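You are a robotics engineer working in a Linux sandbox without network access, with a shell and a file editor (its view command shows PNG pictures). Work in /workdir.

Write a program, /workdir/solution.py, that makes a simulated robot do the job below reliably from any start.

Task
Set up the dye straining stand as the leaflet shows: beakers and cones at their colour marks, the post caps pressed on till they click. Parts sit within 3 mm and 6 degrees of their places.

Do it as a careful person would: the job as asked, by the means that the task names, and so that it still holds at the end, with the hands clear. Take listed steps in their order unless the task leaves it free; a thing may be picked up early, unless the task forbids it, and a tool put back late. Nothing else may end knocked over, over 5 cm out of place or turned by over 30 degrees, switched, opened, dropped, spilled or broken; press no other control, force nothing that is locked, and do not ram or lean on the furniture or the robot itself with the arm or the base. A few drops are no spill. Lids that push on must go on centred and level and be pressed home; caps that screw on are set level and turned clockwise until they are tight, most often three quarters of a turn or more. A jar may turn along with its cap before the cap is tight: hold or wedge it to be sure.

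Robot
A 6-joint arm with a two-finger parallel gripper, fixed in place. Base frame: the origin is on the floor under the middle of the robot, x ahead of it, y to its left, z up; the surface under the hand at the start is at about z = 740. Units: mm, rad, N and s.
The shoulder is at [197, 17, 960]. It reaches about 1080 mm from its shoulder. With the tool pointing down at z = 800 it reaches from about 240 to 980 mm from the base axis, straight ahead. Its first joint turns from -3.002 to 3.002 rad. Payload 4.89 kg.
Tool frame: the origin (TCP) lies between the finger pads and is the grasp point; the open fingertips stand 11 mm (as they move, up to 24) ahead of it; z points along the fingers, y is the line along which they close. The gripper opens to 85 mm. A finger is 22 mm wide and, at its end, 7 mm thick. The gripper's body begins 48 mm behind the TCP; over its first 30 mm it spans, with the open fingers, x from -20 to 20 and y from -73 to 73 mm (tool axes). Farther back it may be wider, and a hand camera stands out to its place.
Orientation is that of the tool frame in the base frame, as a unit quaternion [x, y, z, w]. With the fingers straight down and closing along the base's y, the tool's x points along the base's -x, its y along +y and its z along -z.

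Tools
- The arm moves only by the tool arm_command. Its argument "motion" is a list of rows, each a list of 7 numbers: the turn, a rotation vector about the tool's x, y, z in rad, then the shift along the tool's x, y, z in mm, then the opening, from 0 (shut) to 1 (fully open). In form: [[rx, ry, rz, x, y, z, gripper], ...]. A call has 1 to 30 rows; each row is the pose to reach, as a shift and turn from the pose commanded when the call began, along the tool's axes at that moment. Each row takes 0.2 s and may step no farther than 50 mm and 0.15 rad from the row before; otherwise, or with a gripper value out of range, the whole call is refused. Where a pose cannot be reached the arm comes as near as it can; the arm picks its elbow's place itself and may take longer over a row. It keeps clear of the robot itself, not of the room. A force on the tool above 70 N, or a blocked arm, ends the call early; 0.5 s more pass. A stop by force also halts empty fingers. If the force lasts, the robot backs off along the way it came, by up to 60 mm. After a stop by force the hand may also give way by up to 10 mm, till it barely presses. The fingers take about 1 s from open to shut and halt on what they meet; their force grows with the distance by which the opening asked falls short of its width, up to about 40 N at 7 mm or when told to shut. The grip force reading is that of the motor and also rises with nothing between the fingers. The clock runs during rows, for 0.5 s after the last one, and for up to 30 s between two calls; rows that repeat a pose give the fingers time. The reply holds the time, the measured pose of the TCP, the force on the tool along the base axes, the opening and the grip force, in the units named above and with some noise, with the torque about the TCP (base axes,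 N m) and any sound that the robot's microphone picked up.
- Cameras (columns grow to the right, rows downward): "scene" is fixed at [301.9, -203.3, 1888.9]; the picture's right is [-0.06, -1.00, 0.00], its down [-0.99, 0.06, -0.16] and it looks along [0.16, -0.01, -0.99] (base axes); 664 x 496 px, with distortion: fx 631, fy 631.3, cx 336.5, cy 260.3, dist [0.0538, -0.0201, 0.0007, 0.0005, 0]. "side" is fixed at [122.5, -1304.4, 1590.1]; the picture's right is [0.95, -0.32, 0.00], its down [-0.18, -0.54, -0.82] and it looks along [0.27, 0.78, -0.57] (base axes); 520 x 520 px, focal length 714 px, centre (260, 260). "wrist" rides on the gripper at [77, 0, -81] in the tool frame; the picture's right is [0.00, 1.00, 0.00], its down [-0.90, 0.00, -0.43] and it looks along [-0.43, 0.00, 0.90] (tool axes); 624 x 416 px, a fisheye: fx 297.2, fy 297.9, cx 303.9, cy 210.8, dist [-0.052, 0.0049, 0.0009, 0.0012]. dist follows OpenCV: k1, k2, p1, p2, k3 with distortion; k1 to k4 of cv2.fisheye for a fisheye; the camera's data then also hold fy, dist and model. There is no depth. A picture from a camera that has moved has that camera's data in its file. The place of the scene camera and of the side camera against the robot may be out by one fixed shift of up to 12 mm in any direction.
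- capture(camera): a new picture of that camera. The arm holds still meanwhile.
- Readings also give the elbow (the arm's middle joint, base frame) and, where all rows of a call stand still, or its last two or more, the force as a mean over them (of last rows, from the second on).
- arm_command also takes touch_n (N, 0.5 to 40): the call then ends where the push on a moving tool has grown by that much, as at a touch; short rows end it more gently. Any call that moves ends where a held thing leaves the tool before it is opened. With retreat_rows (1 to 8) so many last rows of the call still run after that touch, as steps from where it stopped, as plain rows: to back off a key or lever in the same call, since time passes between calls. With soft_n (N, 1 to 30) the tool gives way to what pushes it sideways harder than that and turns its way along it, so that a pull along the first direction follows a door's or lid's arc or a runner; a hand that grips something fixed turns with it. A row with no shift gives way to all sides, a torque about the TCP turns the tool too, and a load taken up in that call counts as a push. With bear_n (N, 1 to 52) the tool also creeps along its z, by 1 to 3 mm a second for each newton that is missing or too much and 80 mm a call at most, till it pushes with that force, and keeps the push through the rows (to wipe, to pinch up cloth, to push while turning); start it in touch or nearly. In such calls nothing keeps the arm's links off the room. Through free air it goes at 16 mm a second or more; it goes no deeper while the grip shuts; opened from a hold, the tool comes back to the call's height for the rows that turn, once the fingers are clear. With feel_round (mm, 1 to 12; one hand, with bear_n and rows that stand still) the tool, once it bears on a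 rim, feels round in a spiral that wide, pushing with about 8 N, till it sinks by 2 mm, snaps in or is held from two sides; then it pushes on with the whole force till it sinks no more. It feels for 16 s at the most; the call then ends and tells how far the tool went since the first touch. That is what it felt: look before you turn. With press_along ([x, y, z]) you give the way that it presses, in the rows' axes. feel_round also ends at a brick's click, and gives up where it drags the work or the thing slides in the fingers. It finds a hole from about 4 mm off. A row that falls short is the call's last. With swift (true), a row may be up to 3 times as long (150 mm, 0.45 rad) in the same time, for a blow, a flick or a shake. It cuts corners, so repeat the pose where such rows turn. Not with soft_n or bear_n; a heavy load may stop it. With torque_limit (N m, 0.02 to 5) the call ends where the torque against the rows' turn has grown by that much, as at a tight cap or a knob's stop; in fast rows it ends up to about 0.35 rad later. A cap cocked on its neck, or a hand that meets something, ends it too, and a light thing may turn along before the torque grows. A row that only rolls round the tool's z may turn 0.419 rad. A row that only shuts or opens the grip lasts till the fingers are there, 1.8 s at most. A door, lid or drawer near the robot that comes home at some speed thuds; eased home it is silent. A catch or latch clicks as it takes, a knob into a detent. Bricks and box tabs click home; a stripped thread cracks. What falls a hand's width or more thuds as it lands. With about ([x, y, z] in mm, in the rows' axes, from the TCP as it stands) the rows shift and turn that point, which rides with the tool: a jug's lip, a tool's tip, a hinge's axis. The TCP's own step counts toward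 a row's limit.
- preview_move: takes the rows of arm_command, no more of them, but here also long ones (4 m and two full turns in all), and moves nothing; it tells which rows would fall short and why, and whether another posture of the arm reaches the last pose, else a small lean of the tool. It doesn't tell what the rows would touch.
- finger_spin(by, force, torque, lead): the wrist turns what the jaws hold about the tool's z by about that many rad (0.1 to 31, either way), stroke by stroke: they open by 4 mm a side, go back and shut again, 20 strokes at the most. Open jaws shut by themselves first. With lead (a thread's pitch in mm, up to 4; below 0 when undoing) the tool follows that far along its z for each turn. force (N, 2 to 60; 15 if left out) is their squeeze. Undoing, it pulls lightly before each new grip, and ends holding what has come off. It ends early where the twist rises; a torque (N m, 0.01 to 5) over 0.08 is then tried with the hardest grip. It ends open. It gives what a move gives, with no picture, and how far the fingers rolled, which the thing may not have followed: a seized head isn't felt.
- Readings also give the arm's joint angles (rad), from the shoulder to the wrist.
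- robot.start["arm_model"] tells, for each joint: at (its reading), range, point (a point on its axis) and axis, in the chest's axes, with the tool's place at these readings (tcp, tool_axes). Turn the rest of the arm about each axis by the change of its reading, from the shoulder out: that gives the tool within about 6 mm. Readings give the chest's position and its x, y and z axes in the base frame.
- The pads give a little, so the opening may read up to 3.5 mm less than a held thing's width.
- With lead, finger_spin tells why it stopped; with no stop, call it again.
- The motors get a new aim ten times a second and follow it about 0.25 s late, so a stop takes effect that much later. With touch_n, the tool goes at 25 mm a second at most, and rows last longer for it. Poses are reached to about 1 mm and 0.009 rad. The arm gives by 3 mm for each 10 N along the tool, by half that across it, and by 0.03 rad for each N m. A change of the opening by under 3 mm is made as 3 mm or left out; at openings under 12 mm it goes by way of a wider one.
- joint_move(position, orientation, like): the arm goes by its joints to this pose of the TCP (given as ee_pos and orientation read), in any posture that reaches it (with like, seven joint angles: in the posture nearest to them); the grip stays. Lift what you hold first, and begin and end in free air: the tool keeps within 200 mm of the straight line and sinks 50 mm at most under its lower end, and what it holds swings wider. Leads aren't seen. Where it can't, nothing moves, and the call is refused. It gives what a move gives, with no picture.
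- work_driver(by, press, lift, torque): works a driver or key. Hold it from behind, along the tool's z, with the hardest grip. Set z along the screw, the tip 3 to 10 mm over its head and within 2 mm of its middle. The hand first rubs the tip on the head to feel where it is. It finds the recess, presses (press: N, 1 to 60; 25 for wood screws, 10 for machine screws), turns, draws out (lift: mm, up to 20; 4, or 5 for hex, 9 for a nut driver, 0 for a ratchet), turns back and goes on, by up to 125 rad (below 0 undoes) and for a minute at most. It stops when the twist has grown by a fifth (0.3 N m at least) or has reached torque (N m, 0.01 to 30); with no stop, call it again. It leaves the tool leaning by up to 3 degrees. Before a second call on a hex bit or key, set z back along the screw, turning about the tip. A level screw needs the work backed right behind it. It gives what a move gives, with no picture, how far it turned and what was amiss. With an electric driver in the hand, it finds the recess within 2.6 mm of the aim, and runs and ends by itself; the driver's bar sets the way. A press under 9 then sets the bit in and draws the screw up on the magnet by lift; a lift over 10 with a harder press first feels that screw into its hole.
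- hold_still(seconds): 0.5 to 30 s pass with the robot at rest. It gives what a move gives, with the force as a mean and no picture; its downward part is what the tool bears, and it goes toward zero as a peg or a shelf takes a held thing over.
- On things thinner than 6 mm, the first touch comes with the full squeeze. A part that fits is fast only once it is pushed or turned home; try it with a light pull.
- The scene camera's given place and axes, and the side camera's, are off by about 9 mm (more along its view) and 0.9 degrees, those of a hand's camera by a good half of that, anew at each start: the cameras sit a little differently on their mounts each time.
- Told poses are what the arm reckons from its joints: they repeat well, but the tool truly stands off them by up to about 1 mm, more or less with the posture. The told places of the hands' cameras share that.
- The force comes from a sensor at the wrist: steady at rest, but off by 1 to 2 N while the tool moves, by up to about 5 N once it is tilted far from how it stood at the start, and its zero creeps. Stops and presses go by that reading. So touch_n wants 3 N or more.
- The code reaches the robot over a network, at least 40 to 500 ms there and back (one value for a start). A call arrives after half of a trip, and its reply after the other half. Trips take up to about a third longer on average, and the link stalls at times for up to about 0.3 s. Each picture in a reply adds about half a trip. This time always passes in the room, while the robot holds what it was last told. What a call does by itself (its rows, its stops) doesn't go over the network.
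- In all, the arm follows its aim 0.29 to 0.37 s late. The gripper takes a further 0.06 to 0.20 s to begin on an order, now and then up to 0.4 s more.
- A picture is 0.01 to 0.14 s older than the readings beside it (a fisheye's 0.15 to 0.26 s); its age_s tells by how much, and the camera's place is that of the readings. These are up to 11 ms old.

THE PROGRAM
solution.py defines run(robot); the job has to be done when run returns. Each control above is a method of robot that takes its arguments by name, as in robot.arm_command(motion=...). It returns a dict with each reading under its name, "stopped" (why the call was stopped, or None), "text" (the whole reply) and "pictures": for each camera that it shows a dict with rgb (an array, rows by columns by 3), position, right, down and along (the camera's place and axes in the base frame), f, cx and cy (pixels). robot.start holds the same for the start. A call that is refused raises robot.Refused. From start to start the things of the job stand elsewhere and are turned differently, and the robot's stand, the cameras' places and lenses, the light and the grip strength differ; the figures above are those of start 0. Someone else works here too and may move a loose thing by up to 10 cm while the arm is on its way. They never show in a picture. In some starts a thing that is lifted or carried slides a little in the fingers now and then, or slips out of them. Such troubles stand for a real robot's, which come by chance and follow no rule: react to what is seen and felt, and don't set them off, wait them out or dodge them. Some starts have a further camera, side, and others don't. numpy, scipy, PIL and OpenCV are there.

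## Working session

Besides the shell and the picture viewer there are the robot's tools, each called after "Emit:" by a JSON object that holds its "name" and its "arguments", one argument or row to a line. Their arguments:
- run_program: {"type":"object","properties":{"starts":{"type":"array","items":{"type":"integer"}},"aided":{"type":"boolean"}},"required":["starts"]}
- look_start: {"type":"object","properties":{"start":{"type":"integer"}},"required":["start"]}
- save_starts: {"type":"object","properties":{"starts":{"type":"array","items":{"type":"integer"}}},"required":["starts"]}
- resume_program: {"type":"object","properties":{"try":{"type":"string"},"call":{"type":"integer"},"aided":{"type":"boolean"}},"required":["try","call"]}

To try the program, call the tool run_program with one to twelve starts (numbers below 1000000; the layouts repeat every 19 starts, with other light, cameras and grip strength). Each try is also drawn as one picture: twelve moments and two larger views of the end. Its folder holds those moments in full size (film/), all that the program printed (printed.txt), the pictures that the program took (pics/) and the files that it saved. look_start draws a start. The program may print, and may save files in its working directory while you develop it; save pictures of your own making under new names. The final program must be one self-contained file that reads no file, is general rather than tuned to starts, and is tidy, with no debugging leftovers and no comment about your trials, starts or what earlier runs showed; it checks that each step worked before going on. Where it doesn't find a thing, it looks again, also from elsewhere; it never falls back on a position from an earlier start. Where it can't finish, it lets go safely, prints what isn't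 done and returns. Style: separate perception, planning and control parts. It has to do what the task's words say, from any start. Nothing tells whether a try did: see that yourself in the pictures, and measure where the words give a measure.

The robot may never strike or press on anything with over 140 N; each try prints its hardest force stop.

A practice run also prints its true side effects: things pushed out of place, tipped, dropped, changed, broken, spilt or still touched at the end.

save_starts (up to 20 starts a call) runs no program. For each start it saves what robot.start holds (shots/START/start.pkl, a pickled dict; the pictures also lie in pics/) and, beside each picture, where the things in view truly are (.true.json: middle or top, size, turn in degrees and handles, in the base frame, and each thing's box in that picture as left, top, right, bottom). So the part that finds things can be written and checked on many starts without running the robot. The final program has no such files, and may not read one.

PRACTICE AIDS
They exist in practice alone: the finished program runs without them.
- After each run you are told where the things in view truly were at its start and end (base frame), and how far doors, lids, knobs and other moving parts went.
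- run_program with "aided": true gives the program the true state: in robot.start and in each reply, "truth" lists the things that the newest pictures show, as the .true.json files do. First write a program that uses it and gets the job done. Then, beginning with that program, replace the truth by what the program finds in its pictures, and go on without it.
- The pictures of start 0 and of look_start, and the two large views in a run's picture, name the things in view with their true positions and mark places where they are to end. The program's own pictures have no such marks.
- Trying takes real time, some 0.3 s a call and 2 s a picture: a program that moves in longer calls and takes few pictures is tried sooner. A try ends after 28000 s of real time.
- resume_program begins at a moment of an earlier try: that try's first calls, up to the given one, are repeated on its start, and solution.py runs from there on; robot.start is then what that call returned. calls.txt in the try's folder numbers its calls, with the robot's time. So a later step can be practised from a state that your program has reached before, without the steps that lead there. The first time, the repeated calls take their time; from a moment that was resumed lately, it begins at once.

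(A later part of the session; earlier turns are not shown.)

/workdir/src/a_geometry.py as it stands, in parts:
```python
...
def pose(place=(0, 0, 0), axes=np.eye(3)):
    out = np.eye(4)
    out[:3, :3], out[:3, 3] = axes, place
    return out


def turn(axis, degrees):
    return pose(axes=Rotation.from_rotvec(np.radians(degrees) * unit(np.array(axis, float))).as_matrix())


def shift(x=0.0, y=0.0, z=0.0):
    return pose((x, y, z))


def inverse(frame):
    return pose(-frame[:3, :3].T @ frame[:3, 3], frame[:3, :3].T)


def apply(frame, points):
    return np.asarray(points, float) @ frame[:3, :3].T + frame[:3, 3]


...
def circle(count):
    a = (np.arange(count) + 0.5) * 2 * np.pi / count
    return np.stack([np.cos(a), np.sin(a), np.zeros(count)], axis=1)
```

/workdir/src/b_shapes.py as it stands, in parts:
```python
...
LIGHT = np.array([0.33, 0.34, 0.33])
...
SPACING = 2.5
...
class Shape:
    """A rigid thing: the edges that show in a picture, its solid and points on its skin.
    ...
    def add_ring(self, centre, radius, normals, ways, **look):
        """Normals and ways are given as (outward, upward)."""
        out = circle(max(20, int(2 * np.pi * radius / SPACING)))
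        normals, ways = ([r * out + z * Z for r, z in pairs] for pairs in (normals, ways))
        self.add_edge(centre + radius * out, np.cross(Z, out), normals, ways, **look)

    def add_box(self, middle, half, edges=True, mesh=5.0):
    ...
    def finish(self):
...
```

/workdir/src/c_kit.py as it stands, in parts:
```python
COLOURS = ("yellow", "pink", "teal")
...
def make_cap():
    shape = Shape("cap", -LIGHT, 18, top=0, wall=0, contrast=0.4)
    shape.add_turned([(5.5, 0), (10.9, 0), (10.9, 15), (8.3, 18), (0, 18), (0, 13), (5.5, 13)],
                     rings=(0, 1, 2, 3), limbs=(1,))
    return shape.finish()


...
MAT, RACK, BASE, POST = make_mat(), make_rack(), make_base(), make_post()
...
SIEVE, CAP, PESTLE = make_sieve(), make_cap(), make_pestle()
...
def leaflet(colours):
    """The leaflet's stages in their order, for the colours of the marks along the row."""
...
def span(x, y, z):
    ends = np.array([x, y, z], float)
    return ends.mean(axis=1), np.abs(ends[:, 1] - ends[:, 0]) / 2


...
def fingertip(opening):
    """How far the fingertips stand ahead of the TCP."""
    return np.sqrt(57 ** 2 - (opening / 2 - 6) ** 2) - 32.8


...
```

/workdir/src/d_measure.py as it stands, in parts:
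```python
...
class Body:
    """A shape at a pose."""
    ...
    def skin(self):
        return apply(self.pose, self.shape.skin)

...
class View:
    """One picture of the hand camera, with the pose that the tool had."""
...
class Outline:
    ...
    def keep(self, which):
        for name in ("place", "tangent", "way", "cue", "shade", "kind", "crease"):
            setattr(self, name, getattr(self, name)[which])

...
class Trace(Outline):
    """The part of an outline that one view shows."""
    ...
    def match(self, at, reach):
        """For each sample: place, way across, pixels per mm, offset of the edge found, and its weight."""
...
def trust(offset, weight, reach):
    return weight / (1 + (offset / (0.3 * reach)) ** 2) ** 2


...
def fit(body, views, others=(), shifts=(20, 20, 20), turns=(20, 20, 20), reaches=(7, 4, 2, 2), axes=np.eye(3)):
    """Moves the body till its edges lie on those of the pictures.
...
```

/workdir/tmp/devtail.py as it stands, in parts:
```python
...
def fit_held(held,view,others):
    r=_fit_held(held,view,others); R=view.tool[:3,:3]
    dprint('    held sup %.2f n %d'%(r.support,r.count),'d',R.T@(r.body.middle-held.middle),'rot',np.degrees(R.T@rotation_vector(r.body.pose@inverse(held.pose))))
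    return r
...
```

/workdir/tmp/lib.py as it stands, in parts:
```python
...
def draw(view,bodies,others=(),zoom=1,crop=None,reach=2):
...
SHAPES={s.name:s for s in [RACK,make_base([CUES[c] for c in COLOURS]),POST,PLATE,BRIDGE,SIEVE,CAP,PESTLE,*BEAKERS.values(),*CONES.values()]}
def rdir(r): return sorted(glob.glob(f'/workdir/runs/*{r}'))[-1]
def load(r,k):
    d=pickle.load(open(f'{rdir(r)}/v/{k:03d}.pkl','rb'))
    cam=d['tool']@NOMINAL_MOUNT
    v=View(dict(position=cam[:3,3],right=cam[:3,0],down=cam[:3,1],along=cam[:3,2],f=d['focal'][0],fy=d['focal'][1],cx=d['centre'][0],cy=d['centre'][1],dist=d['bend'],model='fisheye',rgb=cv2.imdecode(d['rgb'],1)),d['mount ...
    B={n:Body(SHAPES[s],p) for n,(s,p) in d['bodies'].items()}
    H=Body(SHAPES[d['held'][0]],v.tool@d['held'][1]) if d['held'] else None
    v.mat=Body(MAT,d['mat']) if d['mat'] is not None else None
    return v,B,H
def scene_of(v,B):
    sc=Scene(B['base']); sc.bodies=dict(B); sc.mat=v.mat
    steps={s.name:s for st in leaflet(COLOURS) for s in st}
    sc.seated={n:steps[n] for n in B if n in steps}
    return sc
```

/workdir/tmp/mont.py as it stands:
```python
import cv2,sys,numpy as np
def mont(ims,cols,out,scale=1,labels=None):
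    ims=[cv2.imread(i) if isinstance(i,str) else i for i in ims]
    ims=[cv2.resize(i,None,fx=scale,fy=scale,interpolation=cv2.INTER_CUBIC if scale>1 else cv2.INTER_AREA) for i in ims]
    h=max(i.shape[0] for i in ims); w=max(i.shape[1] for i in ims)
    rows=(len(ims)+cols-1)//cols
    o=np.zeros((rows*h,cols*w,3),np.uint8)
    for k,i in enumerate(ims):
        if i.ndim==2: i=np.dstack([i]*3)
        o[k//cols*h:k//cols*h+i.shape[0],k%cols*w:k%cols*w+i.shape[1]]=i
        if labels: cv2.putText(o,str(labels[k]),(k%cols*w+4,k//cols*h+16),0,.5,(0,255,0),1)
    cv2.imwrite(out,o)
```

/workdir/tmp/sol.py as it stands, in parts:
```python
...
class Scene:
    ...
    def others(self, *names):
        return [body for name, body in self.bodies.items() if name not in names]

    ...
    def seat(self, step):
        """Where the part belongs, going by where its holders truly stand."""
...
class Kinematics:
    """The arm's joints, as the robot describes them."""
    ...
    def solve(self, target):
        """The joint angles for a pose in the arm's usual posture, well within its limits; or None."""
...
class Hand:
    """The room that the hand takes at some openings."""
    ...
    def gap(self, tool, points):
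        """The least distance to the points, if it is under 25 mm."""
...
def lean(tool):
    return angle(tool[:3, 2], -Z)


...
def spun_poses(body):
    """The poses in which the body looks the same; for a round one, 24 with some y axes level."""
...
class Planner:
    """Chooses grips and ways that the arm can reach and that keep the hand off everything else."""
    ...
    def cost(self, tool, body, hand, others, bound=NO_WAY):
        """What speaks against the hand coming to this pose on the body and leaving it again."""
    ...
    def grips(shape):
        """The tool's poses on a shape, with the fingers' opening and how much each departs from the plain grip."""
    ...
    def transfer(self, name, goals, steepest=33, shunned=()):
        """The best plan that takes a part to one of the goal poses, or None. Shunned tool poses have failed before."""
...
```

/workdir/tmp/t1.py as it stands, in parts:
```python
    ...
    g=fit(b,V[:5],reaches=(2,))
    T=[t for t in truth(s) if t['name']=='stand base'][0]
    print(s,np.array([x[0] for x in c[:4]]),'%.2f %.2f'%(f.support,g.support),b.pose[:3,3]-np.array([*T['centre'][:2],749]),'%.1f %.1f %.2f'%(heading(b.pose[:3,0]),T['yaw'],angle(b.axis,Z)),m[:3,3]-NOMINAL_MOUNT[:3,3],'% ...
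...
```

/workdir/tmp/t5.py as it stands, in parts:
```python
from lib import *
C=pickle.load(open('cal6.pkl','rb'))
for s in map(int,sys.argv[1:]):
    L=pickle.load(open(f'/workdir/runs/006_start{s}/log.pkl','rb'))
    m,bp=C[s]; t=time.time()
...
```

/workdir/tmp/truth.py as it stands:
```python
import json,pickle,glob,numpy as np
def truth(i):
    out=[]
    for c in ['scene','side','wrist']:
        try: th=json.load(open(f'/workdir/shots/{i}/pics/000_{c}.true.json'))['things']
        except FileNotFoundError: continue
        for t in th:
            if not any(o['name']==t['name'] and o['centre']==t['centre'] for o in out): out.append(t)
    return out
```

```bash
cd /workdir; grep -n "STEP\|END" runs/007_start1/dev.txt | head -20; sed -n 1,135p runs/007_start1/dev.txt | cut -c1-200
```

```text
12:STEP well plate t=39 real=85
36:STEP first post t=100 real=156
64:STEP second post t=135 real=211
94:STEP yellow beaker t=169 real=268
122:STEP pink beaker t=202 real=327
150:STEP teal beaker t=234 real=397
192:STEP bridge t=278 real=495
218:STEP first cap t=309 real=566
255:STEP second cap t=347 real=649
337:STEP first cap t=505 real=897
427:STEP second cap t=669 real=1143
517:STEP first cap t=833 real=1453
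607:STEP second cap t=996 real=1727
697:END real=2011
   look 1 t=3 aim-view [-1.01  1.19 -0.2 ] 0.10
   look 2 t=8 aim-view [-0.19  0.01  0.21] 0.37
   look 3 t=10 aim-view [ 0.02  0.08 -0.09] 0.32
   look 4 t=15 aim-view [-0.07 -0.31  0.5 ] 0.53
   look 5 t=21 aim-view [ 0.17  0.26 -0.53] 0.50
   look 6 t=28 aim-view [ 1.19 -0.47 -0.42] 0.26
   look 7 t=31 aim-view [ 0.21  0.45 -0.28] 0.22
   look 8 t=33 aim-view [ 0.72 -0.52 -0.28] 0.34
   look 9 t=36 aim-view [-0.51  0.03  0.54] 0.17
   look 10 t=39 aim-view [0.33 0.27 0.05] 0.24
  parts missing [] mat True []
STEP well plate t=39 real=85
  plan loose well plate 0 final (331.3 58.9 747.9 | yaw -79.3 tilt 0.0) lean 0/0 yaw -79/-90 open 72
   look 11 t=73 aim-view [-0.08  0.69 -0.57] 0.11
  locate loose well plate 0 True (331.3 59.0 747.6 | yaw 100.7 tilt 0.0) moved [-0.03  0.15 -0.33] sup 0.92
   send 4 {} ok short [-0.01 -0.06  0.2 ] F [ 0.3 -0.1  0.2] op 72.4 mean force: [0.36, -0.09, 0.11]
   send 10 {'touch_n': 4} ok short [-0.51 -0.36  0.1 ] F [ 0.3 -0.5  0.3] op 72.4 
   send 1 {} ok short [-0.61 -0.36  0.2 ] F [ 0.2 -0.8 -0.5] op 58.1 mean force: [0.06, -0.07, 2.97]
  grasped op 58.1 of 58 gf 35.4
   look 12 t=88 aim-view [-0.47 -0.33 -0.41] 0.27
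    held sup 0.74 n 267 d [-0.31 -0.    0.36] rot [-0.1  -0.24  0.07]
    stand True [-0.24 -0.21 -0.49] 0.07
   look 13 t=90 aim-view [0.03 0.03 0.01] 0.23
    held sup 0.85 n 267 d [-0.03 -0.01 -0.01] rot [-0.02  0.07 -0.04]
    stand True [-0.03  0.16 -0.12] 0.03
   send 12 {'touch_n': 5} NOT short [-0.1  -0.06 -2.91] F [ 0.2  0.  -0.3] op 58.1 stopped in row 12: the force on the tool changed by as much as was asked; the commanded pose now lies on the row's li
    misfit [ 0.09 -0.09  0.3 ]
    misfit [ 0.09 -0.09  0.3 ]
   send 1 {} ok short [-0.1  0.1 -0.1] F [0.5 0.4 0. ] op 71.9 mean force: [0.31, 0.09, -0.02]
   send 1 {} ok short [ 0.19 -0.03  0.2 ] F [-0.1 -0.5 -0.7] op 85.1 mean force: [-0.1, -0.27, -0.64]
   look 14 t=100 aim-view [ 0.06 -0.44 -0.18] 0.09
    stand True [ 0.25 -0.15  0.38] 0.07
    misfit [ 0.46 -0.51  0.61]
    seated well plate [ 0.26  0.4  -0.04] rel [-0.4   0.26 -0.04]
    seated well plate [ 0.01  0.08 -0.03] rel [-0.48  0.27 -0.07]
STEP first post t=100 real=156
  plan loose post 1 final (500.0 58.9 747.8 | yaw -52.7 tilt 0.0) lean 0/0 yaw -53/-0 open 36
   look 15 t=104 aim-view [ 0.65 -0.02 -0.09] 0.23
  REVIEW moved loose post 1 [ 0.55  0.69 -0.  ]
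  locate loose post 1 True (500.6 59.6 747.7 | yaw -0.0 tilt 0.0) moved [ 0. -0. -0.] sup 0.84
  plan loose post 1 final (500.6 59.6 747.7 | yaw -0.0 tilt 0.0) lean 0/0 yaw -0/-0 open 36
   look 16 t=108 aim-view [ 0.25  0.27 -0.3 ] 0.46
  locate loose post 1 True (500.5 59.9 747.7 | yaw -0.4 tilt 0.0) moved [-0.04  0.35 -0.  ] sup 0.87
   send 4 {} ok short [-0.69 -0.58  0.2 ] F [-0.1  0.1 -0.1] op 36.7 mean force: [0.19, 0.01, -0.41]
   send 15 {'touch_n': 4} ok short [-0.39  0.53 -0.08] F [0.6 0.2 0.6] op 36.7 
   send 1 {} ok short [-0.09 -0.27  0.02] F [0.5 0.5 0.3] op 22.0 mean force: [0.33, 0.3, 0.45]
  grasped op 22.0 of 22 gf 30.9
   look 17 t=121 aim-view [-1.26  0.17 -1.41] 0.52
    held sup 0.75 n 88 d [ 0.17  0.05 -0.51] rot [-0.21 -0.18  0.03]
    stand True [-0.17  0.22 -0.17] 0.04
   look 18 t=123 aim-view [-0.36  0.42  0.07] 0.47
    held sup 0.77 n 87 d [ 0.28  0.   -0.45] rot [-0.01 -0.08  0.01]
    stand True [ 0.02 -0.02 -0.04] 0.01
   send 15 {'touch_n': 5} NOT short [ 0.1  -0.2  -4.22] F [0.6 0.3 0.7] op 22.0 stopped in row 15: the force on the tool changed by as much as was asked; the commanded pose now lies on the row's line,
    misfit [0.29 1.22 0.14]
    misfit [0.29 1.22 0.14]
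   send 1 {} ok short [0.1 0.  0. ] F [0.6 0.3 0.1] op 36.1 mean force: [0.69, 0.38, 0.37]
   send 1 {} ok short [-0.   -0.3   0.26] F [ 0.4  0.3 -1.2] op 84.7 mean force: [0.31, 0.33, -1.09]
   look 19 t=135 aim-view [-0.02  0.01  0.04] 0.11
    stand True [ 0.07 -0.18 -0.04] 0.02
    misfit [0.82 1.4  0.85]
    seated first post [0.01 0.37 0.  ] rel [-0.37  0.01  0.  ]
    seated first post [0.   0.04 0.  ] rel [-0.41  0.02  0.01]
STEP second post t=135 real=211
  plan loose post 0 final (500.2 139.8 747.8 | yaw 0.7 tilt 0.0) lean 0/0 yaw 1/-90 open 36
   look 20 t=138 aim-view [0.26 0.13 0.56] 0.46
  locate loose post 0 True (500.6 139.8 747.8 | yaw -0.4 tilt 0.0) moved [ 0.48 -0.06 -0.05] sup 0.83
   send 4 {} ok short [-0.56 -0.23  0.31] F [ 0.4 -0.3 -0.2] op 36.1 mean force: [0.32, -0.23, -0.46]
   send 15 {'touch_n': 4} ok short [-0.76 -0.22 -0.07] F [ 0.8  0.1 -0.4] op 36.1 
   send 1 {} ok short [-0.76 -0.12 -0.17] F [ 0.7 -0.3  0. ] op 22.0 mean force: [0.79, -0.16, -0.17]
  grasped op 22.0 of 22 gf 31.3
   look 21 t=153 aim-view [-1.82  0.08  2.03] 0.13
    held sup 0.78 n 92 d [ 1.19 -0.1   0.08] rot [ 0.41 -0.95 -0.07]
    stand True [0.14 0.03 0.05] 0.04
   look 22 t=155 aim-view [-0.07 -0.03  0.32] 0.25
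    held sup 0.80 n 86 d [-0.62  0.05 -1.11] rot [ 0.05  0.85 -0.04]
    stand True [0.   0.09 0.02] 0.01
   look 23 t=156 aim-view [-0.05  0.01 -0.98] 0.29
    held sup 0.78 n 85 d [ 0.3  -0.01 -0.47] rot [-0.05 -0.1  -0.03]
    stand True [ 0.02 -0.06  0.13] 0.01
   send 15 {'touch_n': 5} NOT short [-0.08 -0.48 -4.41] F [-0.1  0.3  0.4] op 22.0 stopped in row 14: the force on the tool changed by as much as was asked; the commanded pose now lies on the row's li
    misfit [0.42 1.41 0.25]
    misfit [0.42 1.41 0.25]
   send 1 {} ok short [0. 0. 0.] F [0.  0.2 0.2] op 36.1 mean force: [-0.01, 0.16, 0.37]
   send 1 {} ok short [ 0.15  0.25 -0.5 ] F [ 0.6  0.2 -0.6] op 84.7 mean force: [0.49, 0.21, -0.53]
   look 24 t=168 aim-view [-0.02  0.31 -0.26] 0.04
    stand True [ 0.18  0.15 -0.05] 0.03
    misfit [0.57 1.92 0.41]
   look 25 t=169 aim-view [0.41 0.26 0.02] 0.00
    stand True [-0.01  0.04 -0.06] 0.01
    misfit [0.23 1.8  0.27]
    seated second post [-0.26 -0.16  0.01] rel [ 0.16 -0.26  0.01]
    seated second post [-0.03 -0.08  0.01] rel [ 0.24 -0.3   0.02]
STEP yellow beaker t=169 real=268
  plan loose yellow beaker 0 final (447.2 59.9 747.8 | yaw -15.0 tilt 0.0) lean 0/0 yaw -15/-60 open 62
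   look 26 t=174 aim-view [-0.25 -0.62 -0.78] 0.24
  locate loose yellow beaker 0 True (447.7 59.4 747.8 | yaw 75.8 tilt 0.0) moved [ 0.46 -0.44 -0.06] sup 0.83
   send 4 {} ok short [0.01 0.14 0.26] F [ 1.   0.3 -0.1] op 61.6 mean force: [0.88, 0.28, -0.04]
   send 10 {'touch_n': 4} ok short [-0.09  0.94  0.66] F [0.6 0.3 0.1] op 61.6 
   send 1 {} ok short [-0.09  0.84  0.16] F [0.6 0.1 0.7] op 48.0 mean force: [0.56, 0.21, 0.78]
  grasped op 48.0 of 48 gf 30.5
   look 27 t=187 aim-view [ 0.05  0.31 -0.27] 0.31
    held sup 0.84 n 66 d [ 1.03 -0.02 -1.54] rot [ 0.02  0.37 -0.  ]
    stand True [-0.27 -0.24  0.08] 0.02
   look 28 t=189 aim-view [-0.17  0.43 -0.57] 0.30
    held sup 0.81 n 66 d [ 0.09 -0.05 -0.08] rot [ 0.04  0.15 -0.  ]
    stand True [-0.05  0.    0.21] 0.01
    seated well plate [-0.08 -0.08  0.  ] rel [-0.4   0.19 -0.07]
   send 13 {'touch_n': 5} NOT short [-0.17 -0.85 -4.74] F [0.4 0.  0.2] op 48.0 stopped in row 12: the force on the tool changed by as much as was asked; the commanded pose now lies on the row's line,
    misfit [0.82 1.74 0.26]
   send 6 {'bear_n': 9, 'soft_n': 2} ok short [-0.2  0.5  0.3] F [-1.5  0.8 10.4] op 48.0 mean force: [-1.3, 0.5, 8.38]
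   look 29 t=196 aim-view [0.   0.18 0.16] 0.13
    held sup 0.88 n 65 d [ 0.16  0.01 -0.06] rot [ 0.03  0.3  -0.  ]
    misfit [0.48 1.35 0.51]
   send 1 {} ok short [-0.2 -0.1 -0.2] F [ 0.3 -0.2 -0.6] op 62.0 mean force: [0.39, -0.23, -0.08]
   send 1 {} ok short [ 0.56 -0.17  3.84] F [ 0.2  0.  -0.8] op 84.7 mean force: [0.1, -0.15, -0.76]
   look 30 t=202 aim-view [ 0.13 -0.2   3.91] 0.43
    stand True [ 0.1   0.18 -0.31] 0.04
    misfit [0.26 1.61 0.26]
    seated yellow beaker [ 0.53 -0.49  0.02] rel [ 0.08  0.99 -0.05]
    seated yellow beaker [ 0.2  -0.07  0.01] rel [ 0.16  1.19 -0.04]
STEP pink beaker t=202 real=327
  plan loose pink beaker 0 final (422.3 -17.0 747.8 | yaw -30.0 tilt 0.0) lean 0/0 yaw -30/-45 open 62
   look 31 t=206 aim-view [0.86 0.26 0.05] 0.36
  locate loose pink beaker 0 True (422.5 -17.4 747.8 | yaw 2.6 tilt 0.0) moved [ 0.26 -0.38 -0.04] sup 0.79
   send 4 {} ok short [ 0.12 -0.22 -0.09] F [ 0.4 -0.3 -0.3] op 62.0 mean force: [0.34, -0.25, -0.46]
   send 10 {'touch_n': 4} ok short [-0.08 -0.61  0.11] F [ 0.8  0.3 -0.4] op 62.0 
   send 1 {} ok short [-0.08 -0.61  0.01] F [ 0.8  0.2 -0.3] op 48.0 mean force: [0.77, 0.28, -0.2]
  grasped op 48.0 of 48 gf 30.8
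   look 32 t=218 aim-view [-0.45 -0.24  0.8 ] 0.32
    held sup 0.86 n 63 d [ 0.94 -0.06 -1.6 ] rot [-0.03  0.41  0.  ]
    stand True [-0.03  0.21  0.21] 0.06
   look 33 t=220 aim-view [-0.34  0.58  0.01] 0.48
    held sup 0.90 n 64 d [ 0.06  0.02 -0.06] rot [-0.    0.08  0.  ]
    stand True [ 0.16 -0.13  0.16] 0.01
```

```bash
cd /workdir && sed -n 150,280p runs/007_start1/dev.txt | grep -v "send [14] {}\|send 10 " | cut -c1-330
```

```text
STEP teal beaker t=234 real=397
  plan loose teal beaker 0 final (435.2 181.0 747.8 | yaw -0.0 tilt 0.0) lean 0/0 yaw -0/-60 open 62
   look 36 t=239 aim-view [ 0.15 -0.79  1.27] 0.37
  locate loose teal beaker 0 True (435.5 180.5 747.8 | yaw -0.9 tilt 0.0) moved [ 0.36 -0.43 -0.04] sup 0.81
  grasped op 47.5 of 48 gf 30.4
   look 37 t=252 aim-view [0.06 0.55 1.62] 0.25
    held sup 0.90 n 63 d [ 0.72  0.02 -1.08] rot [-0.05  0.75  0.  ]
    stand True [ 0.11  0.35 -0.26] 0.03
   look 38 t=254 aim-view [-0.09  0.39 -0.33] 0.26
    held sup 0.91 n 63 d [0.01 0.02 0.06] rot [-0.03  0.09  0.  ]
    stand True [-0.01 -0.19  0.2 ] 0.02
    seated well plate [ 0.05 -0.08  0.  ] rel [-0.3   0.21 -0.07]
   send 13 {'touch_n': 5} NOT short [ 0.02 -0.46 -4.86] F [1.1 0.  0. ] op 47.5 stopped in row 13: the force on the tool changed by as much as was asked; the commanded pose now lies on the row's line, as far along as the tool got
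    misfit [0.51 1.86 0.24]
   send 6 {'bear_n': 9, 'soft_n': 2} ok short [-0.1  0.4  0.3] F [-0.5  1.6  9.7] op 47.5 mean force: [-0.26, 1.19, 8.34]
   look 39 t=262 aim-view [-0.26  0.25  0.09] 0.06
    held sup 0.92 n 64 d [ 0.02  0.03 -0.03] rot [-0.01  0.23  0.  ]
    misfit [0.34 1.5  0.37]
   look 40 t=264 aim-view [ 0.46 -0.73  4.09] 0.43
    held sup 0.92 n 64 d [-0.01 -0.01  0.04] rot [0.   0.06 0.  ]
    stand True [ 0.1   0.06 -0.14] 0.02
    seated well plate [ 0.01 -0.16  0.  ] rel [-0.14  0.22 -0.07]
   look 41 t=265 aim-view [-0.13  0.04 -0.32] 0.24
    held sup 0.89 n 64 d [-0.05 -0.01  0.05] rot [-0.01 -0.1   0.  ]
    stand True [-0.11 -0.02  0.16] 0.01
    seated well plate [-0.01  0.07 -0.  ] rel [-0.21  0.21 -0.08]
   send 13 {'touch_n': 5} NOT short [ 0.43  0.41 -4.52] F [ 0.2  0.2 -0.6] op 47.5 stopped in row 13: the force on the tool changed by as much as was asked; the commanded pose now lies on the row's line, as far along as the tool got
    misfit [0.65 1.52 0.34]
   send 6 {'bear_n': 9, 'soft_n': 2} ok short [-0.1  0.2  0.2] F [-1.   1.5  9.4] op 47.5 mean force: [-0.92, 0.93, 8.29]
   look 42 t=273 aim-view [-0.01  0.    0.03] 0.11
    held sup 0.92 n 64 d [ 0.19  0.01 -0.11] rot [-0.1   0.73  0.  ]
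    misfit [0.57 1.4  0.58]
   look 43 t=278 aim-view [-0.07 -0.27  4.01] 0.45
    stand True [0.07 0.01 0.  ] 0.03
    misfit [0.82 1.05 0.52]
    seated teal beaker [ 0.   -0.91  0.02] rel [ 0.7  -0.13 -0.05]
    seated teal beaker [-0.08 -0.39  0.01] rel [ 1.09 -0.21 -0.04]
STEP bridge t=278 real=495
  plan loose bridge 0 final (274.7 -226.5 747.7 | yaw -78.0 tilt 0.0) lean 0/0 yaw -78/-90 open 72
   look 44 t=282 aim-view [ 0.29  0.2  -0.44] 0.36
  locate loose bridge 0 True (274.7 -226.8 747.6 | yaw 102.0 tilt 0.0) moved [-0.03 -0.23 -0.05] sup 0.95
  grasped op 58.1 of 58 gf 34.9
   look 45 t=294 aim-view [-0.29  0.51  0.99] 0.23
    held sup 0.69 n 209 d [ 0.73 -0.12  0.35] rot [ 0.13 -0.05 -0.02]
    stand True [ 0.12  0.04 -0.08] 0.02
   look 46 t=297 aim-view [ 0.09 -0.06 -0.34] 0.26
    held sup 0.85 n 210 d [0.07 0.1  0.07] rot [-0.12  0.12 -0.06]
    stand True [-0.19 -0.05 -0.16] 0.02
    seated first post [0. 0. 0.] rel [-0.41  0.02  0.01]
    seated second post [0. 0. 0.] rel [ 0.24 -0.3   0.02]
   send 21 {'touch_n': 5} NOT short [-0.06  0.37 -3.93] F [ 0.2  0.5 -0.1] op 58.1 stopped in row 21: the force on the tool changed by as much as was asked; the commanded pose now lies on the row's line, as far along as the tool got
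    misfit [0.37 0.93 0.37]
    misfit [0.37 0.93 0.37]
   look 47 t=309 aim-view [ 0.39 -0.14 -0.06] 0.12
    stand True [0.09 0.01 0.04] 0.01
    misfit [0.35 1.04 0.31]
    seated bridge [-0.02 -0.62  0.07] rel [ 0.53 -0.15  0.08]
    seated bridge [-0.   -0.12  0.06] rel [ 0.65 -0.16  0.14]
STEP first cap t=309 real=566
  plan loose cap 1 final (263.0 -527.6 747.7 | yaw -90.0 tilt 0.0) lean 0/0 yaw -90/-45 open 36
   look 48 t=316 aim-view [-0.05  0.37  0.63] 0.21
  locate loose cap 1 True (263.0 -528.0 747.7 | yaw -0.1 tilt 0.0) moved [ 0.01 -0.39 -0.  ] sup 0.85
  grasped op 22.0 of 21.8 gf 29.9
   look 49 t=328 aim-view [-1.23  0.62 -1.04] 0.39
    held sup 0.60 n 24 d [-0.79  0.08  0.62] rot [ 0.   18.25 -0.  ]
    stand True [-0.31 -0.12  0.06] 0.01
   look 50 t=330 aim-view [ 0.68 -0.2  -0.7 ] 0.24
    held sup 0.55 n 24 d [-0.01  0.04  0.02] rot [-0.    0.67  0.  ]
    stand True [-0.02  0.    0.15] 0.01
    seated first post [-0.26 -0.28  0.  ] rel [-0.13 -0.24  0.01]
   look 51 t=332 aim-view [ 0.33 -0.4   0.35] 0.36
    held sup 0.60 n 24 d [-0.08 -0.04  0.18] rot [-0.01  0.11  0.  ]
    stand True [0.06 0.11 0.13] 0.02
    seated first post [-0.07 -0.08  0.  ] rel [-0.05 -0.31  0.01]
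   send 13 {'touch_n': 5} NOT short [ -1.21   0.48 -17.32] F [ 1.2 -0.3  1.1] op 22.0 stopped in row 4: the force on the tool changed by as much as was asked; the commanded pose now lies on the row's line, as far along as the tool got
    misfit [ 1.19 13.93  0.25]
   look 52 t=337 aim-view [ 0.49 -0.03  0.14] 0.40
    held sup 0.55 n 24 d [-0.1   0.05  0.04] rot [-0.   -0.07  0.  ]
    stand True [-0.08  0.11  0.26] 0.04
    seated first post [-0.09 -0.11  0.  ] rel [ 0.06 -0.4   0.  ]
   look 53 t=339 aim-view [ 0.45  0.03 -0.44] 0.16
    held sup 0.59 n 24 d [ 0.13  0.02 -0.15] rot [-0.01 -0.09  0.  ]
    stand True [-0.04  0.64  0.14] 0.13
    seated first post [-0.08 -0.09  0.  ] rel [ 0.16 -0.47 -0.  ]
   look 54 t=340 aim-view [-0.16 -0.   -0.47] 0.55
    held sup 0.54 n 24 d [-0.22 -0.06  0.26] rot [-0.   -0.17  0.  ]
    stand True [-0.54  1.3  -0.06] 0.35
    seated first post [0. 0. 0.] rel [ 0.17 -0.47 -0.03]
   send 2 {} NOT short [-0.41  1.35 -8.29] F [-0.6 -1.5 22.4] op 22.0 
SETBACK the first cap could not be brought over its place
   send 5 {} NOT short [-0.02 -0.83  9.1 ] F [ 1.2 -0.8 -0.5] op 85.1 
STEP second cap t=347 real=649
  plan loose cap 1 REGRIP (453.8 -109.5 881.2 | yaw -30.0 tilt 0.7) lean 1/0 yaw -30/-0 open 36
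   look 55 t=349 aim-view [-0.26 -0.08 -0.7 ] 0.53
  locate loose cap 1 True (446.8 -110.4 881.1 | yaw -44.7 tilt 14.3) moved [-5.35 -2.5  -0.41] sup 0.56
  plan loose cap 1 REGRIP (446.8 -110.4 881.1 | yaw -42.4 tilt 14.3) lean 8/6 yaw -42/-0 open 36
   look 56 t=355 aim-view [-0.43  0.5   0.61] 0.29
  locate loose cap 1 True (447.3 -110.9 880.9 | yaw -44.2 tilt 14.2) moved [ 0.6  -0.43 -0.16] sup 0.57
  grasped op 22.0 of 21.8 gf 27.8
   look 57 t=367 aim-view [ 1.17 -0.28 -0.54] 0.16
    held sup 0.53 n 23 d [-2.4   0.03  5.15] rot [-0.   -0.48 -0.01]
   send 13 {'touch_n': 3} NOT short [-0.67  0.09 -3.63] F [0.6 0.  0.9] op 22.0 stopped in row 11: the force on the tool changed by as much as was asked; the commanded pose now lies on the row's line, as far along as the tool got
  plan loose cap 0 REGRIP (296.0 -569.7 747.7 | yaw -75.0 tilt 0.0) lean 0/0 yaw -75/-75 open 36
   look 58 t=382 aim-view [-3.03  0.92  0.67] 0.16
  locate loose cap 0 True (296.1 -569.7 747.7 | yaw -0.5 tilt 0.0) moved [ 0.06 -0.03  0.01] sup 0.86
  grasped op 21.6 of 21.8 gf 31.1
   look 59 t=393 aim-view [ 0.1   0.01 -0.41] 0.17
    held sup 0.79 n 20 d [-0.81  0.02  0.42] rot [ 0.01 -1.38  0.  ]
   send 13 {'touch_n': 3} NOT short [ 0.08  0.35 -4.07] F [0.6 0.7 0. ] op 21.6 stopped in row 11: the force on the tool changed by as much as was asked; the commanded pose now lies on the row's line, as far along as the tool got
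```

```bash
cd /workdir/tmp && cat > crop.py <<'E'
from lib import *
# crop.py run ks zoom half [raw]: crops round the TCP (or named body)
r=sys.argv[1]; ks=[int(k) for k in sys.argv[2].split(',')]; z=float(sys.argv[3]); h=int(sys.argv[4]); opt=sys.argv[5:] 
ims=[];labs=[]
for k in ks:
    v,B,H=load(r,k); bs=list(B.values())+([H] if H else [])
    c=H.middle if H else apply(v.tool,70*Z)
    for o in opt:
        if o in B: c=B[o].middle
    if 'fit' in opt and H:
        H=fit_held(H,v,list(B.values())).body; bs[-1]=H
    for raw in ([0,1] if 'both' in opt else [int('raw' in opt)]):
        im=draw(v,[] if raw else bs,bs,z,(c,h))
        if 'gamma' in opt: im=(255*(im/255.)**.55).astype(np.uint8)
        ims.append(im); labs.append(k)
mont(ims,min(len(ims),max(1,int(1700/(2*h*z)))),'/workdir/tmp/a.png',1,labs)
E
python3 crop.py 007_start1 49,50,59 3.5 75 both gamma
cat > t6.py <<'E'
from lib import *
v,B,H=load('007_start1',58); sc=scene_of(v,B)
K=Kinematics(pickle.load(open(f'/workdir/shots/1/start.pkl','rb'))); P=Planner(K,sc)
st=leaflet(COLOURS)[4][1]
print(list(B)); print(sc.seat(st), B['bridge'].pose, B['base'].pose)
print(P.transfer('loose cap 0',spun_poses(Body(CAP,sc.seat(st)))))
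hand=Hand(36,21.8); g=[x for x in P.grips(CAP) if x[0]==0 and lean(x[1])<1][0][1]
for at in spun_poses(Body(CAP,sc.seat(st)))[::4]:
    print([ (n,round(float(hand.gap(at@g,b.skin)),1)) for n,b in B.items() if hand.gap(at@g,b.skin)<10], P.cost(at@g,Body(CAP,at),hand,sc.others('loose cap 0')))
E
python3 t6.py
```

```text
['base', 'loose yellow cone 0', 'loose pink cone 0', 'loose teal cone 0', 'rack', 'loose sieve 0', 'loose sieve 1', 'loose sieve 2', 'loose pestle 0', 'loose cap 0', 'well plate', 'first post', 'second post', 'yellow beaker', 'pink beaker', 'teal beaker', 'bridge', 'loose cap 1']
[[  -0.02    0.98    0.02  447.18]
 [  -0.95    0.04    0.05 -352.51]
 [  -0.05    0.02    0.81  845.06]
 [   0.      0.      0.      1.  ]] [[  -0.02    0.98    0.02  449.81]
 [  -0.95    0.04    0.05 -231.72]
 [  -0.05    0.02    0.81  842.27]
 [   0.      0.      0.      1.  ]] [[  -0.02    0.98    0.02  429.88]
 [  -0.95    0.04    0.05 -237.91]
 [  -0.05    0.02    0.81  748.01]
 [   0.      0.      0.      1.  ]]
None
[('second post', 1.0), ('bridge', -3.7)] inf
[('second post', 0.3), ('bridge', -3.7)] inf
[('second post', 1.9), ('bridge', -3.7)] inf
[('second post', 1.0), ('bridge', -3.7)] inf
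[('second post', 0.3), ('bridge', -3.7)] inf
[('second post', 1.9), ('bridge', -3.7)] inf
```

View /workdir/tmp/a.png

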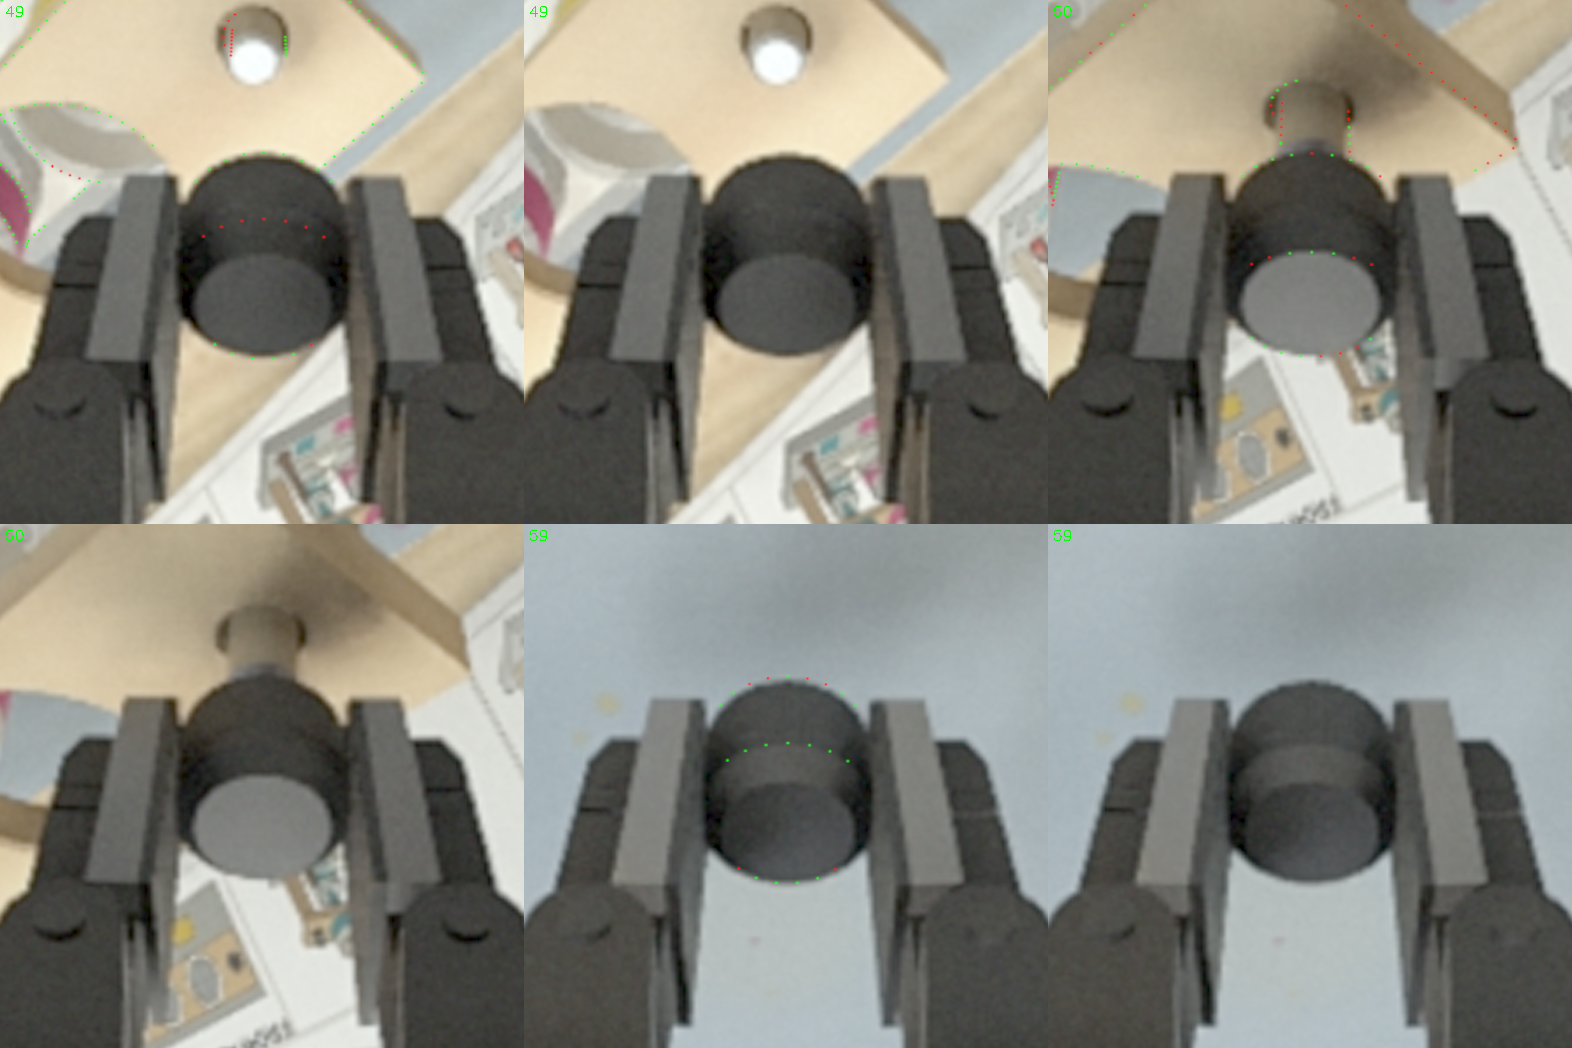

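```bash
cd /workdir && python3 - <<'E'
s=open('src/a_geometry.py').read()
s=s.replace("    return pose(-frame[:3, :3].T @ frame[:3, 3], frame[:3, :3].T)","    return np.linalg.inv(frame)")
open('src/a_geometry.py','w').write(s)
s=open('src/b_shapes.py').read()
s=s.replace("out = circle(max(20, int(2 * np.pi * radius / SPACING)))","out = circle(max(int(min(56, 6 * radius)), int(2 * np.pi * radius / SPACING)))")
open('src/b_shapes.py','w').write(s)
E
cd tmp; cat > t7.py <<'E'
from lib import *
C=pickle.load(open('cal6.pkl','rb'))
def finger(side,op=85):
    sh=Shape('f',-LIGHT,10,top=0,wall=0)
    t=fingertip(op); sh.add_box(*span((-11,11),side*np.array([op/2,op/2+7.5]),(t-37,t)))
    return sh.finish()
F=[finger(1),finger(-1)]
for s in C:
    L=pickle.load(open(f'/workdir/runs/006_start{s}/log.pkl','rb'))
    m,bp=C[s]
    V=[View(l['pic'],m,l['opening']) for l in L]
    ims=[]
    for v in V: v.free=v.lit; v.tool=np.eye(4)
    # both fingers together: shift only
    d=np.zeros(3)
    for reach in (5,3,2,2):
        N=np.eye(3)*.01; p=np.zeros(3)
        for v in V:
            for f in F:
                b=Body(f,pose(d)); tr=Trace(b,v); tr.keep(~tr.crease&(tr.place[:,2]>-15))
                pl,ac,sc,off,w=tr.match(b.pose,reach); r=ac*sc[:,None]; t=trust(off,w,3)
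                N+=r.T@(r*t[:,None]); p+=r.T@(t*off)
        d+=np.linalg.solve(N,p)
    T=[t for t in truth(s) if t['name']=='stand base'][0]
    print(s,'finger offset',d,'base z err %.2f'%(bp[2,3]-749))
mont([draw(V[k],[Body(f,pose(d)) for f in F],(),3)[750:1150,380:1450] for k in (2,)],1,'a.png')
E
python3 t7.py
```

```text
0 finger offset [ 0.67 -0.16 -0.29] base z err 0.10
1 finger offset [ 0.65  0.41 -0.27] base z err -1.25
6 finger offset [ 0.7  -0.07 -0.56] base z err -0.32
7 finger offset [ 0.12 -0.   -0.05] base z err -0.44
8 finger offset [ 0.86  0.04 -0.44] base z err -0.22
9 finger offset [ 0.64  0.01 -0.44] base z err -0.32
10 finger offset [-0.16  0.03 -0.88] base z err -0.79
12 finger offset [ 0.55 -0.31 -0.12] base z err -0.54
14 finger offset [ 0.98 -0.04 -0.5 ] base z err -0.62
16 finger offset [ 0.9  -0.09 -0.73] base z err 0.26
```

```bash
cd /workdir/tmp && cat > dimfit.py <<'E'
from lib import *
import re,collections
def cases(r,name):
    """(view, body, others) with height and tilt known: first in-hand view after a grasp, and pre-grasp views."""
    out=[]; last=None; fresh=False
    for l in open(rdir(r)+'/dev.txt'):
        m=re.match(r'\s+look (\d+)',l)
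        if m:
            last=int(m[1])
            if fresh:
                v,B,H=load(r,last); fresh=False
                if H and name in H.shape.name and ok: out.append((v,Body(SHAPES[H.shape.name],orth(H.pose)),list(B.values()),'hand'))
        m=re.match(r'\s+locate (.*?) True \((\S+) (\S+) (\S+) \| yaw (\S+) tilt (\S+)\)',l)
        if m:
            ok=m[6]=='0.0'
            if name in m[1] and ok:
                v,B,H=load(r,last); b=B.pop(m[1])
                out.append((v,Body(b.shape,shift(*map(float,m.groups()[1:4]))@turn(Z,float(m[5]))),list(B.values()),'pre'))
        if 'grasped' in l: fresh=True
    return out
def orth(p): return pose(p[:3,3],Rotation.from_matrix(p[:3,:3]).as_matrix())
def analyse(cs,reach=3,verbose=True):
    rows=[];keys={}
    for i,(v,b,oth,tag) in enumerate(cs):
        b=fit(b,[v],oth,(3,3,.01),(.01,.01,.5 if b.shape.symmetry else .01)).body
        tr=Trace(b,v,oth,2000)
        pl,ac,sc,off,w=tr.match(b.pose,reach); a=ac@b.pose[:3,:3]
        for p,t,aa,s,o,ww,cr in zip(tr.place,tr.tangent,a,sc,off,w,tr.crease):
            if ww<.6: continue
            r=np.hypot(*p[:2]); terms={('x',i):aa[0]*s,('y',i):aa[1]*s}
            if not b.shape.symmetry or (b.shape is POST and r<6):
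                out=np.append(p[:2]/r,0)
                if abs(t[2])>.3: terms[('limb',int(p[2]//18*18))]=aa@out*s
                else: terms[('r',round(r,1),round(p[2],1))]=aa@out*s; terms[('z',round(r,1),round(p[2],1))]=aa[2]*s
            else:
                terms[('t',i)]=np.cross(p,aa)[2]*s/100
                hx,hy=b.shape.skin[:,:2].max(0)
                if abs(abs(p[0])-hx)<.01: terms[('hx',)]=aa[0]*np.sign(p[0])*s
                if abs(abs(p[1])-hy)<.01: terms[('hy',)]=aa[1]*np.sign(p[1])*s
                if abs(abs(p[0])-hx)>.01 and abs(abs(p[1])-hy)>.01: terms[('hole',int(min(abs(p[0]),abs(abs(p[0])-74))>20 and min(abs(abs(p[0])-37),abs(abs(p[0])-128))<6 and abs(p[1])<6))]=s
                if abs(t[2])<.3: terms[('zz',round(p[2]))]=aa[2]*s
            rows.append((terms,o))
            for k in terms: keys.setdefault(k,len(keys))
    A=np.zeros((len(rows),len(keys))); y=np.array([o for _,o in rows])
    for j,(t,_) in enumerate(rows):
        for k,x in t.items(): A[j,keys[k]]=x
    w=np.ones(len(y))
    for _ in range(8):
        N=A.T@(A*w[:,None])+.3*np.eye(len(keys)); x=np.linalg.solve(N,A.T@(w*y)); w=1/(1+((y-A@x)/.5)**2)
    sd=np.sqrt(np.diag(np.linalg.inv(N)))*.5
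    print(len(cs),'views; med res %.2f'%np.median(abs(y-A@x)),'; '.join('%s %+.2f(%.2f,n%d)'%(','.join(map(str,k)),x[j],sd[j],(A[:,j]!=0).sum()) for k,j in sorted(keys.items(),key=lambda kv:str(kv[0][1:])) if k[0] not in 'xyt'))
if __name__=='__main__':
    for name in sys.argv[2:]:
        print(name,end=': '); analyse(sum([cases(r,name) for r in sys.argv[1].split(',')],[]))
E
sed -i 's/(10.9, 15), (8.3, 18)/(10.9, 13), (8.3, 18)/' ../src/c_kit.py; python3 dimfit.py 007_start1 cap beaker post plate bridge
```

```text
cap: 78 views; med res 0.16 limb,0 +0.08(0.02,n624); r,10.9,0.0 +0.16(0.04,n1326); z,10.9,0.0 -0.04(0.19,n1326); r,10.9,13.0 +0.23(0.02,n591); z,10.9,13.0 +0.18(0.18,n591); r,8.3,18.0 -0.11(0.01,n3129); z,8.3,18.0 -0.19(0.13,n3129)
beaker: 6 views; med res 0.14 limb,18 +0.27(0.09,n20); limb,36 +0.44(0.09,n19); r,23.4,57.8 -0.11(0.05,n262); z,23.4,57.8 +1.13(0.23,n262); r,24.2,31.0 -0.47(0.14,n90); z,24.2,31.0 -0.57(0.46,n90); r,24.2,50.0 -0.40(0.11,n96); z,24.2,50.0 -0.01(0.34,n96)
post: 5 views; med res 0.13 hy +0.04(0.04,n353); hx +0.01(0.09,n380); zz,0 +0.22(0.65,n32); limb,108 +0.21(0.04,n76); zz,110 +0.02(0.36,n45); limb,126 +0.19(0.06,n24)
plate: 2 views; med res 0.16 hy +0.11(0.02,n214); hx -0.16(0.05,n58); hole,0 -0.04(0.02,n302); hole,1 -0.09(0.03,n108); zz,12 -0.50(0.06,n682)
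bridge: 2 views; med res 0.14 hy +0.11(0.02,n259); hole,0 -0.09(0.02,n302); hole,1 +0.03(0.08,n32); zz,12 -0.43(0.05,n593)
```

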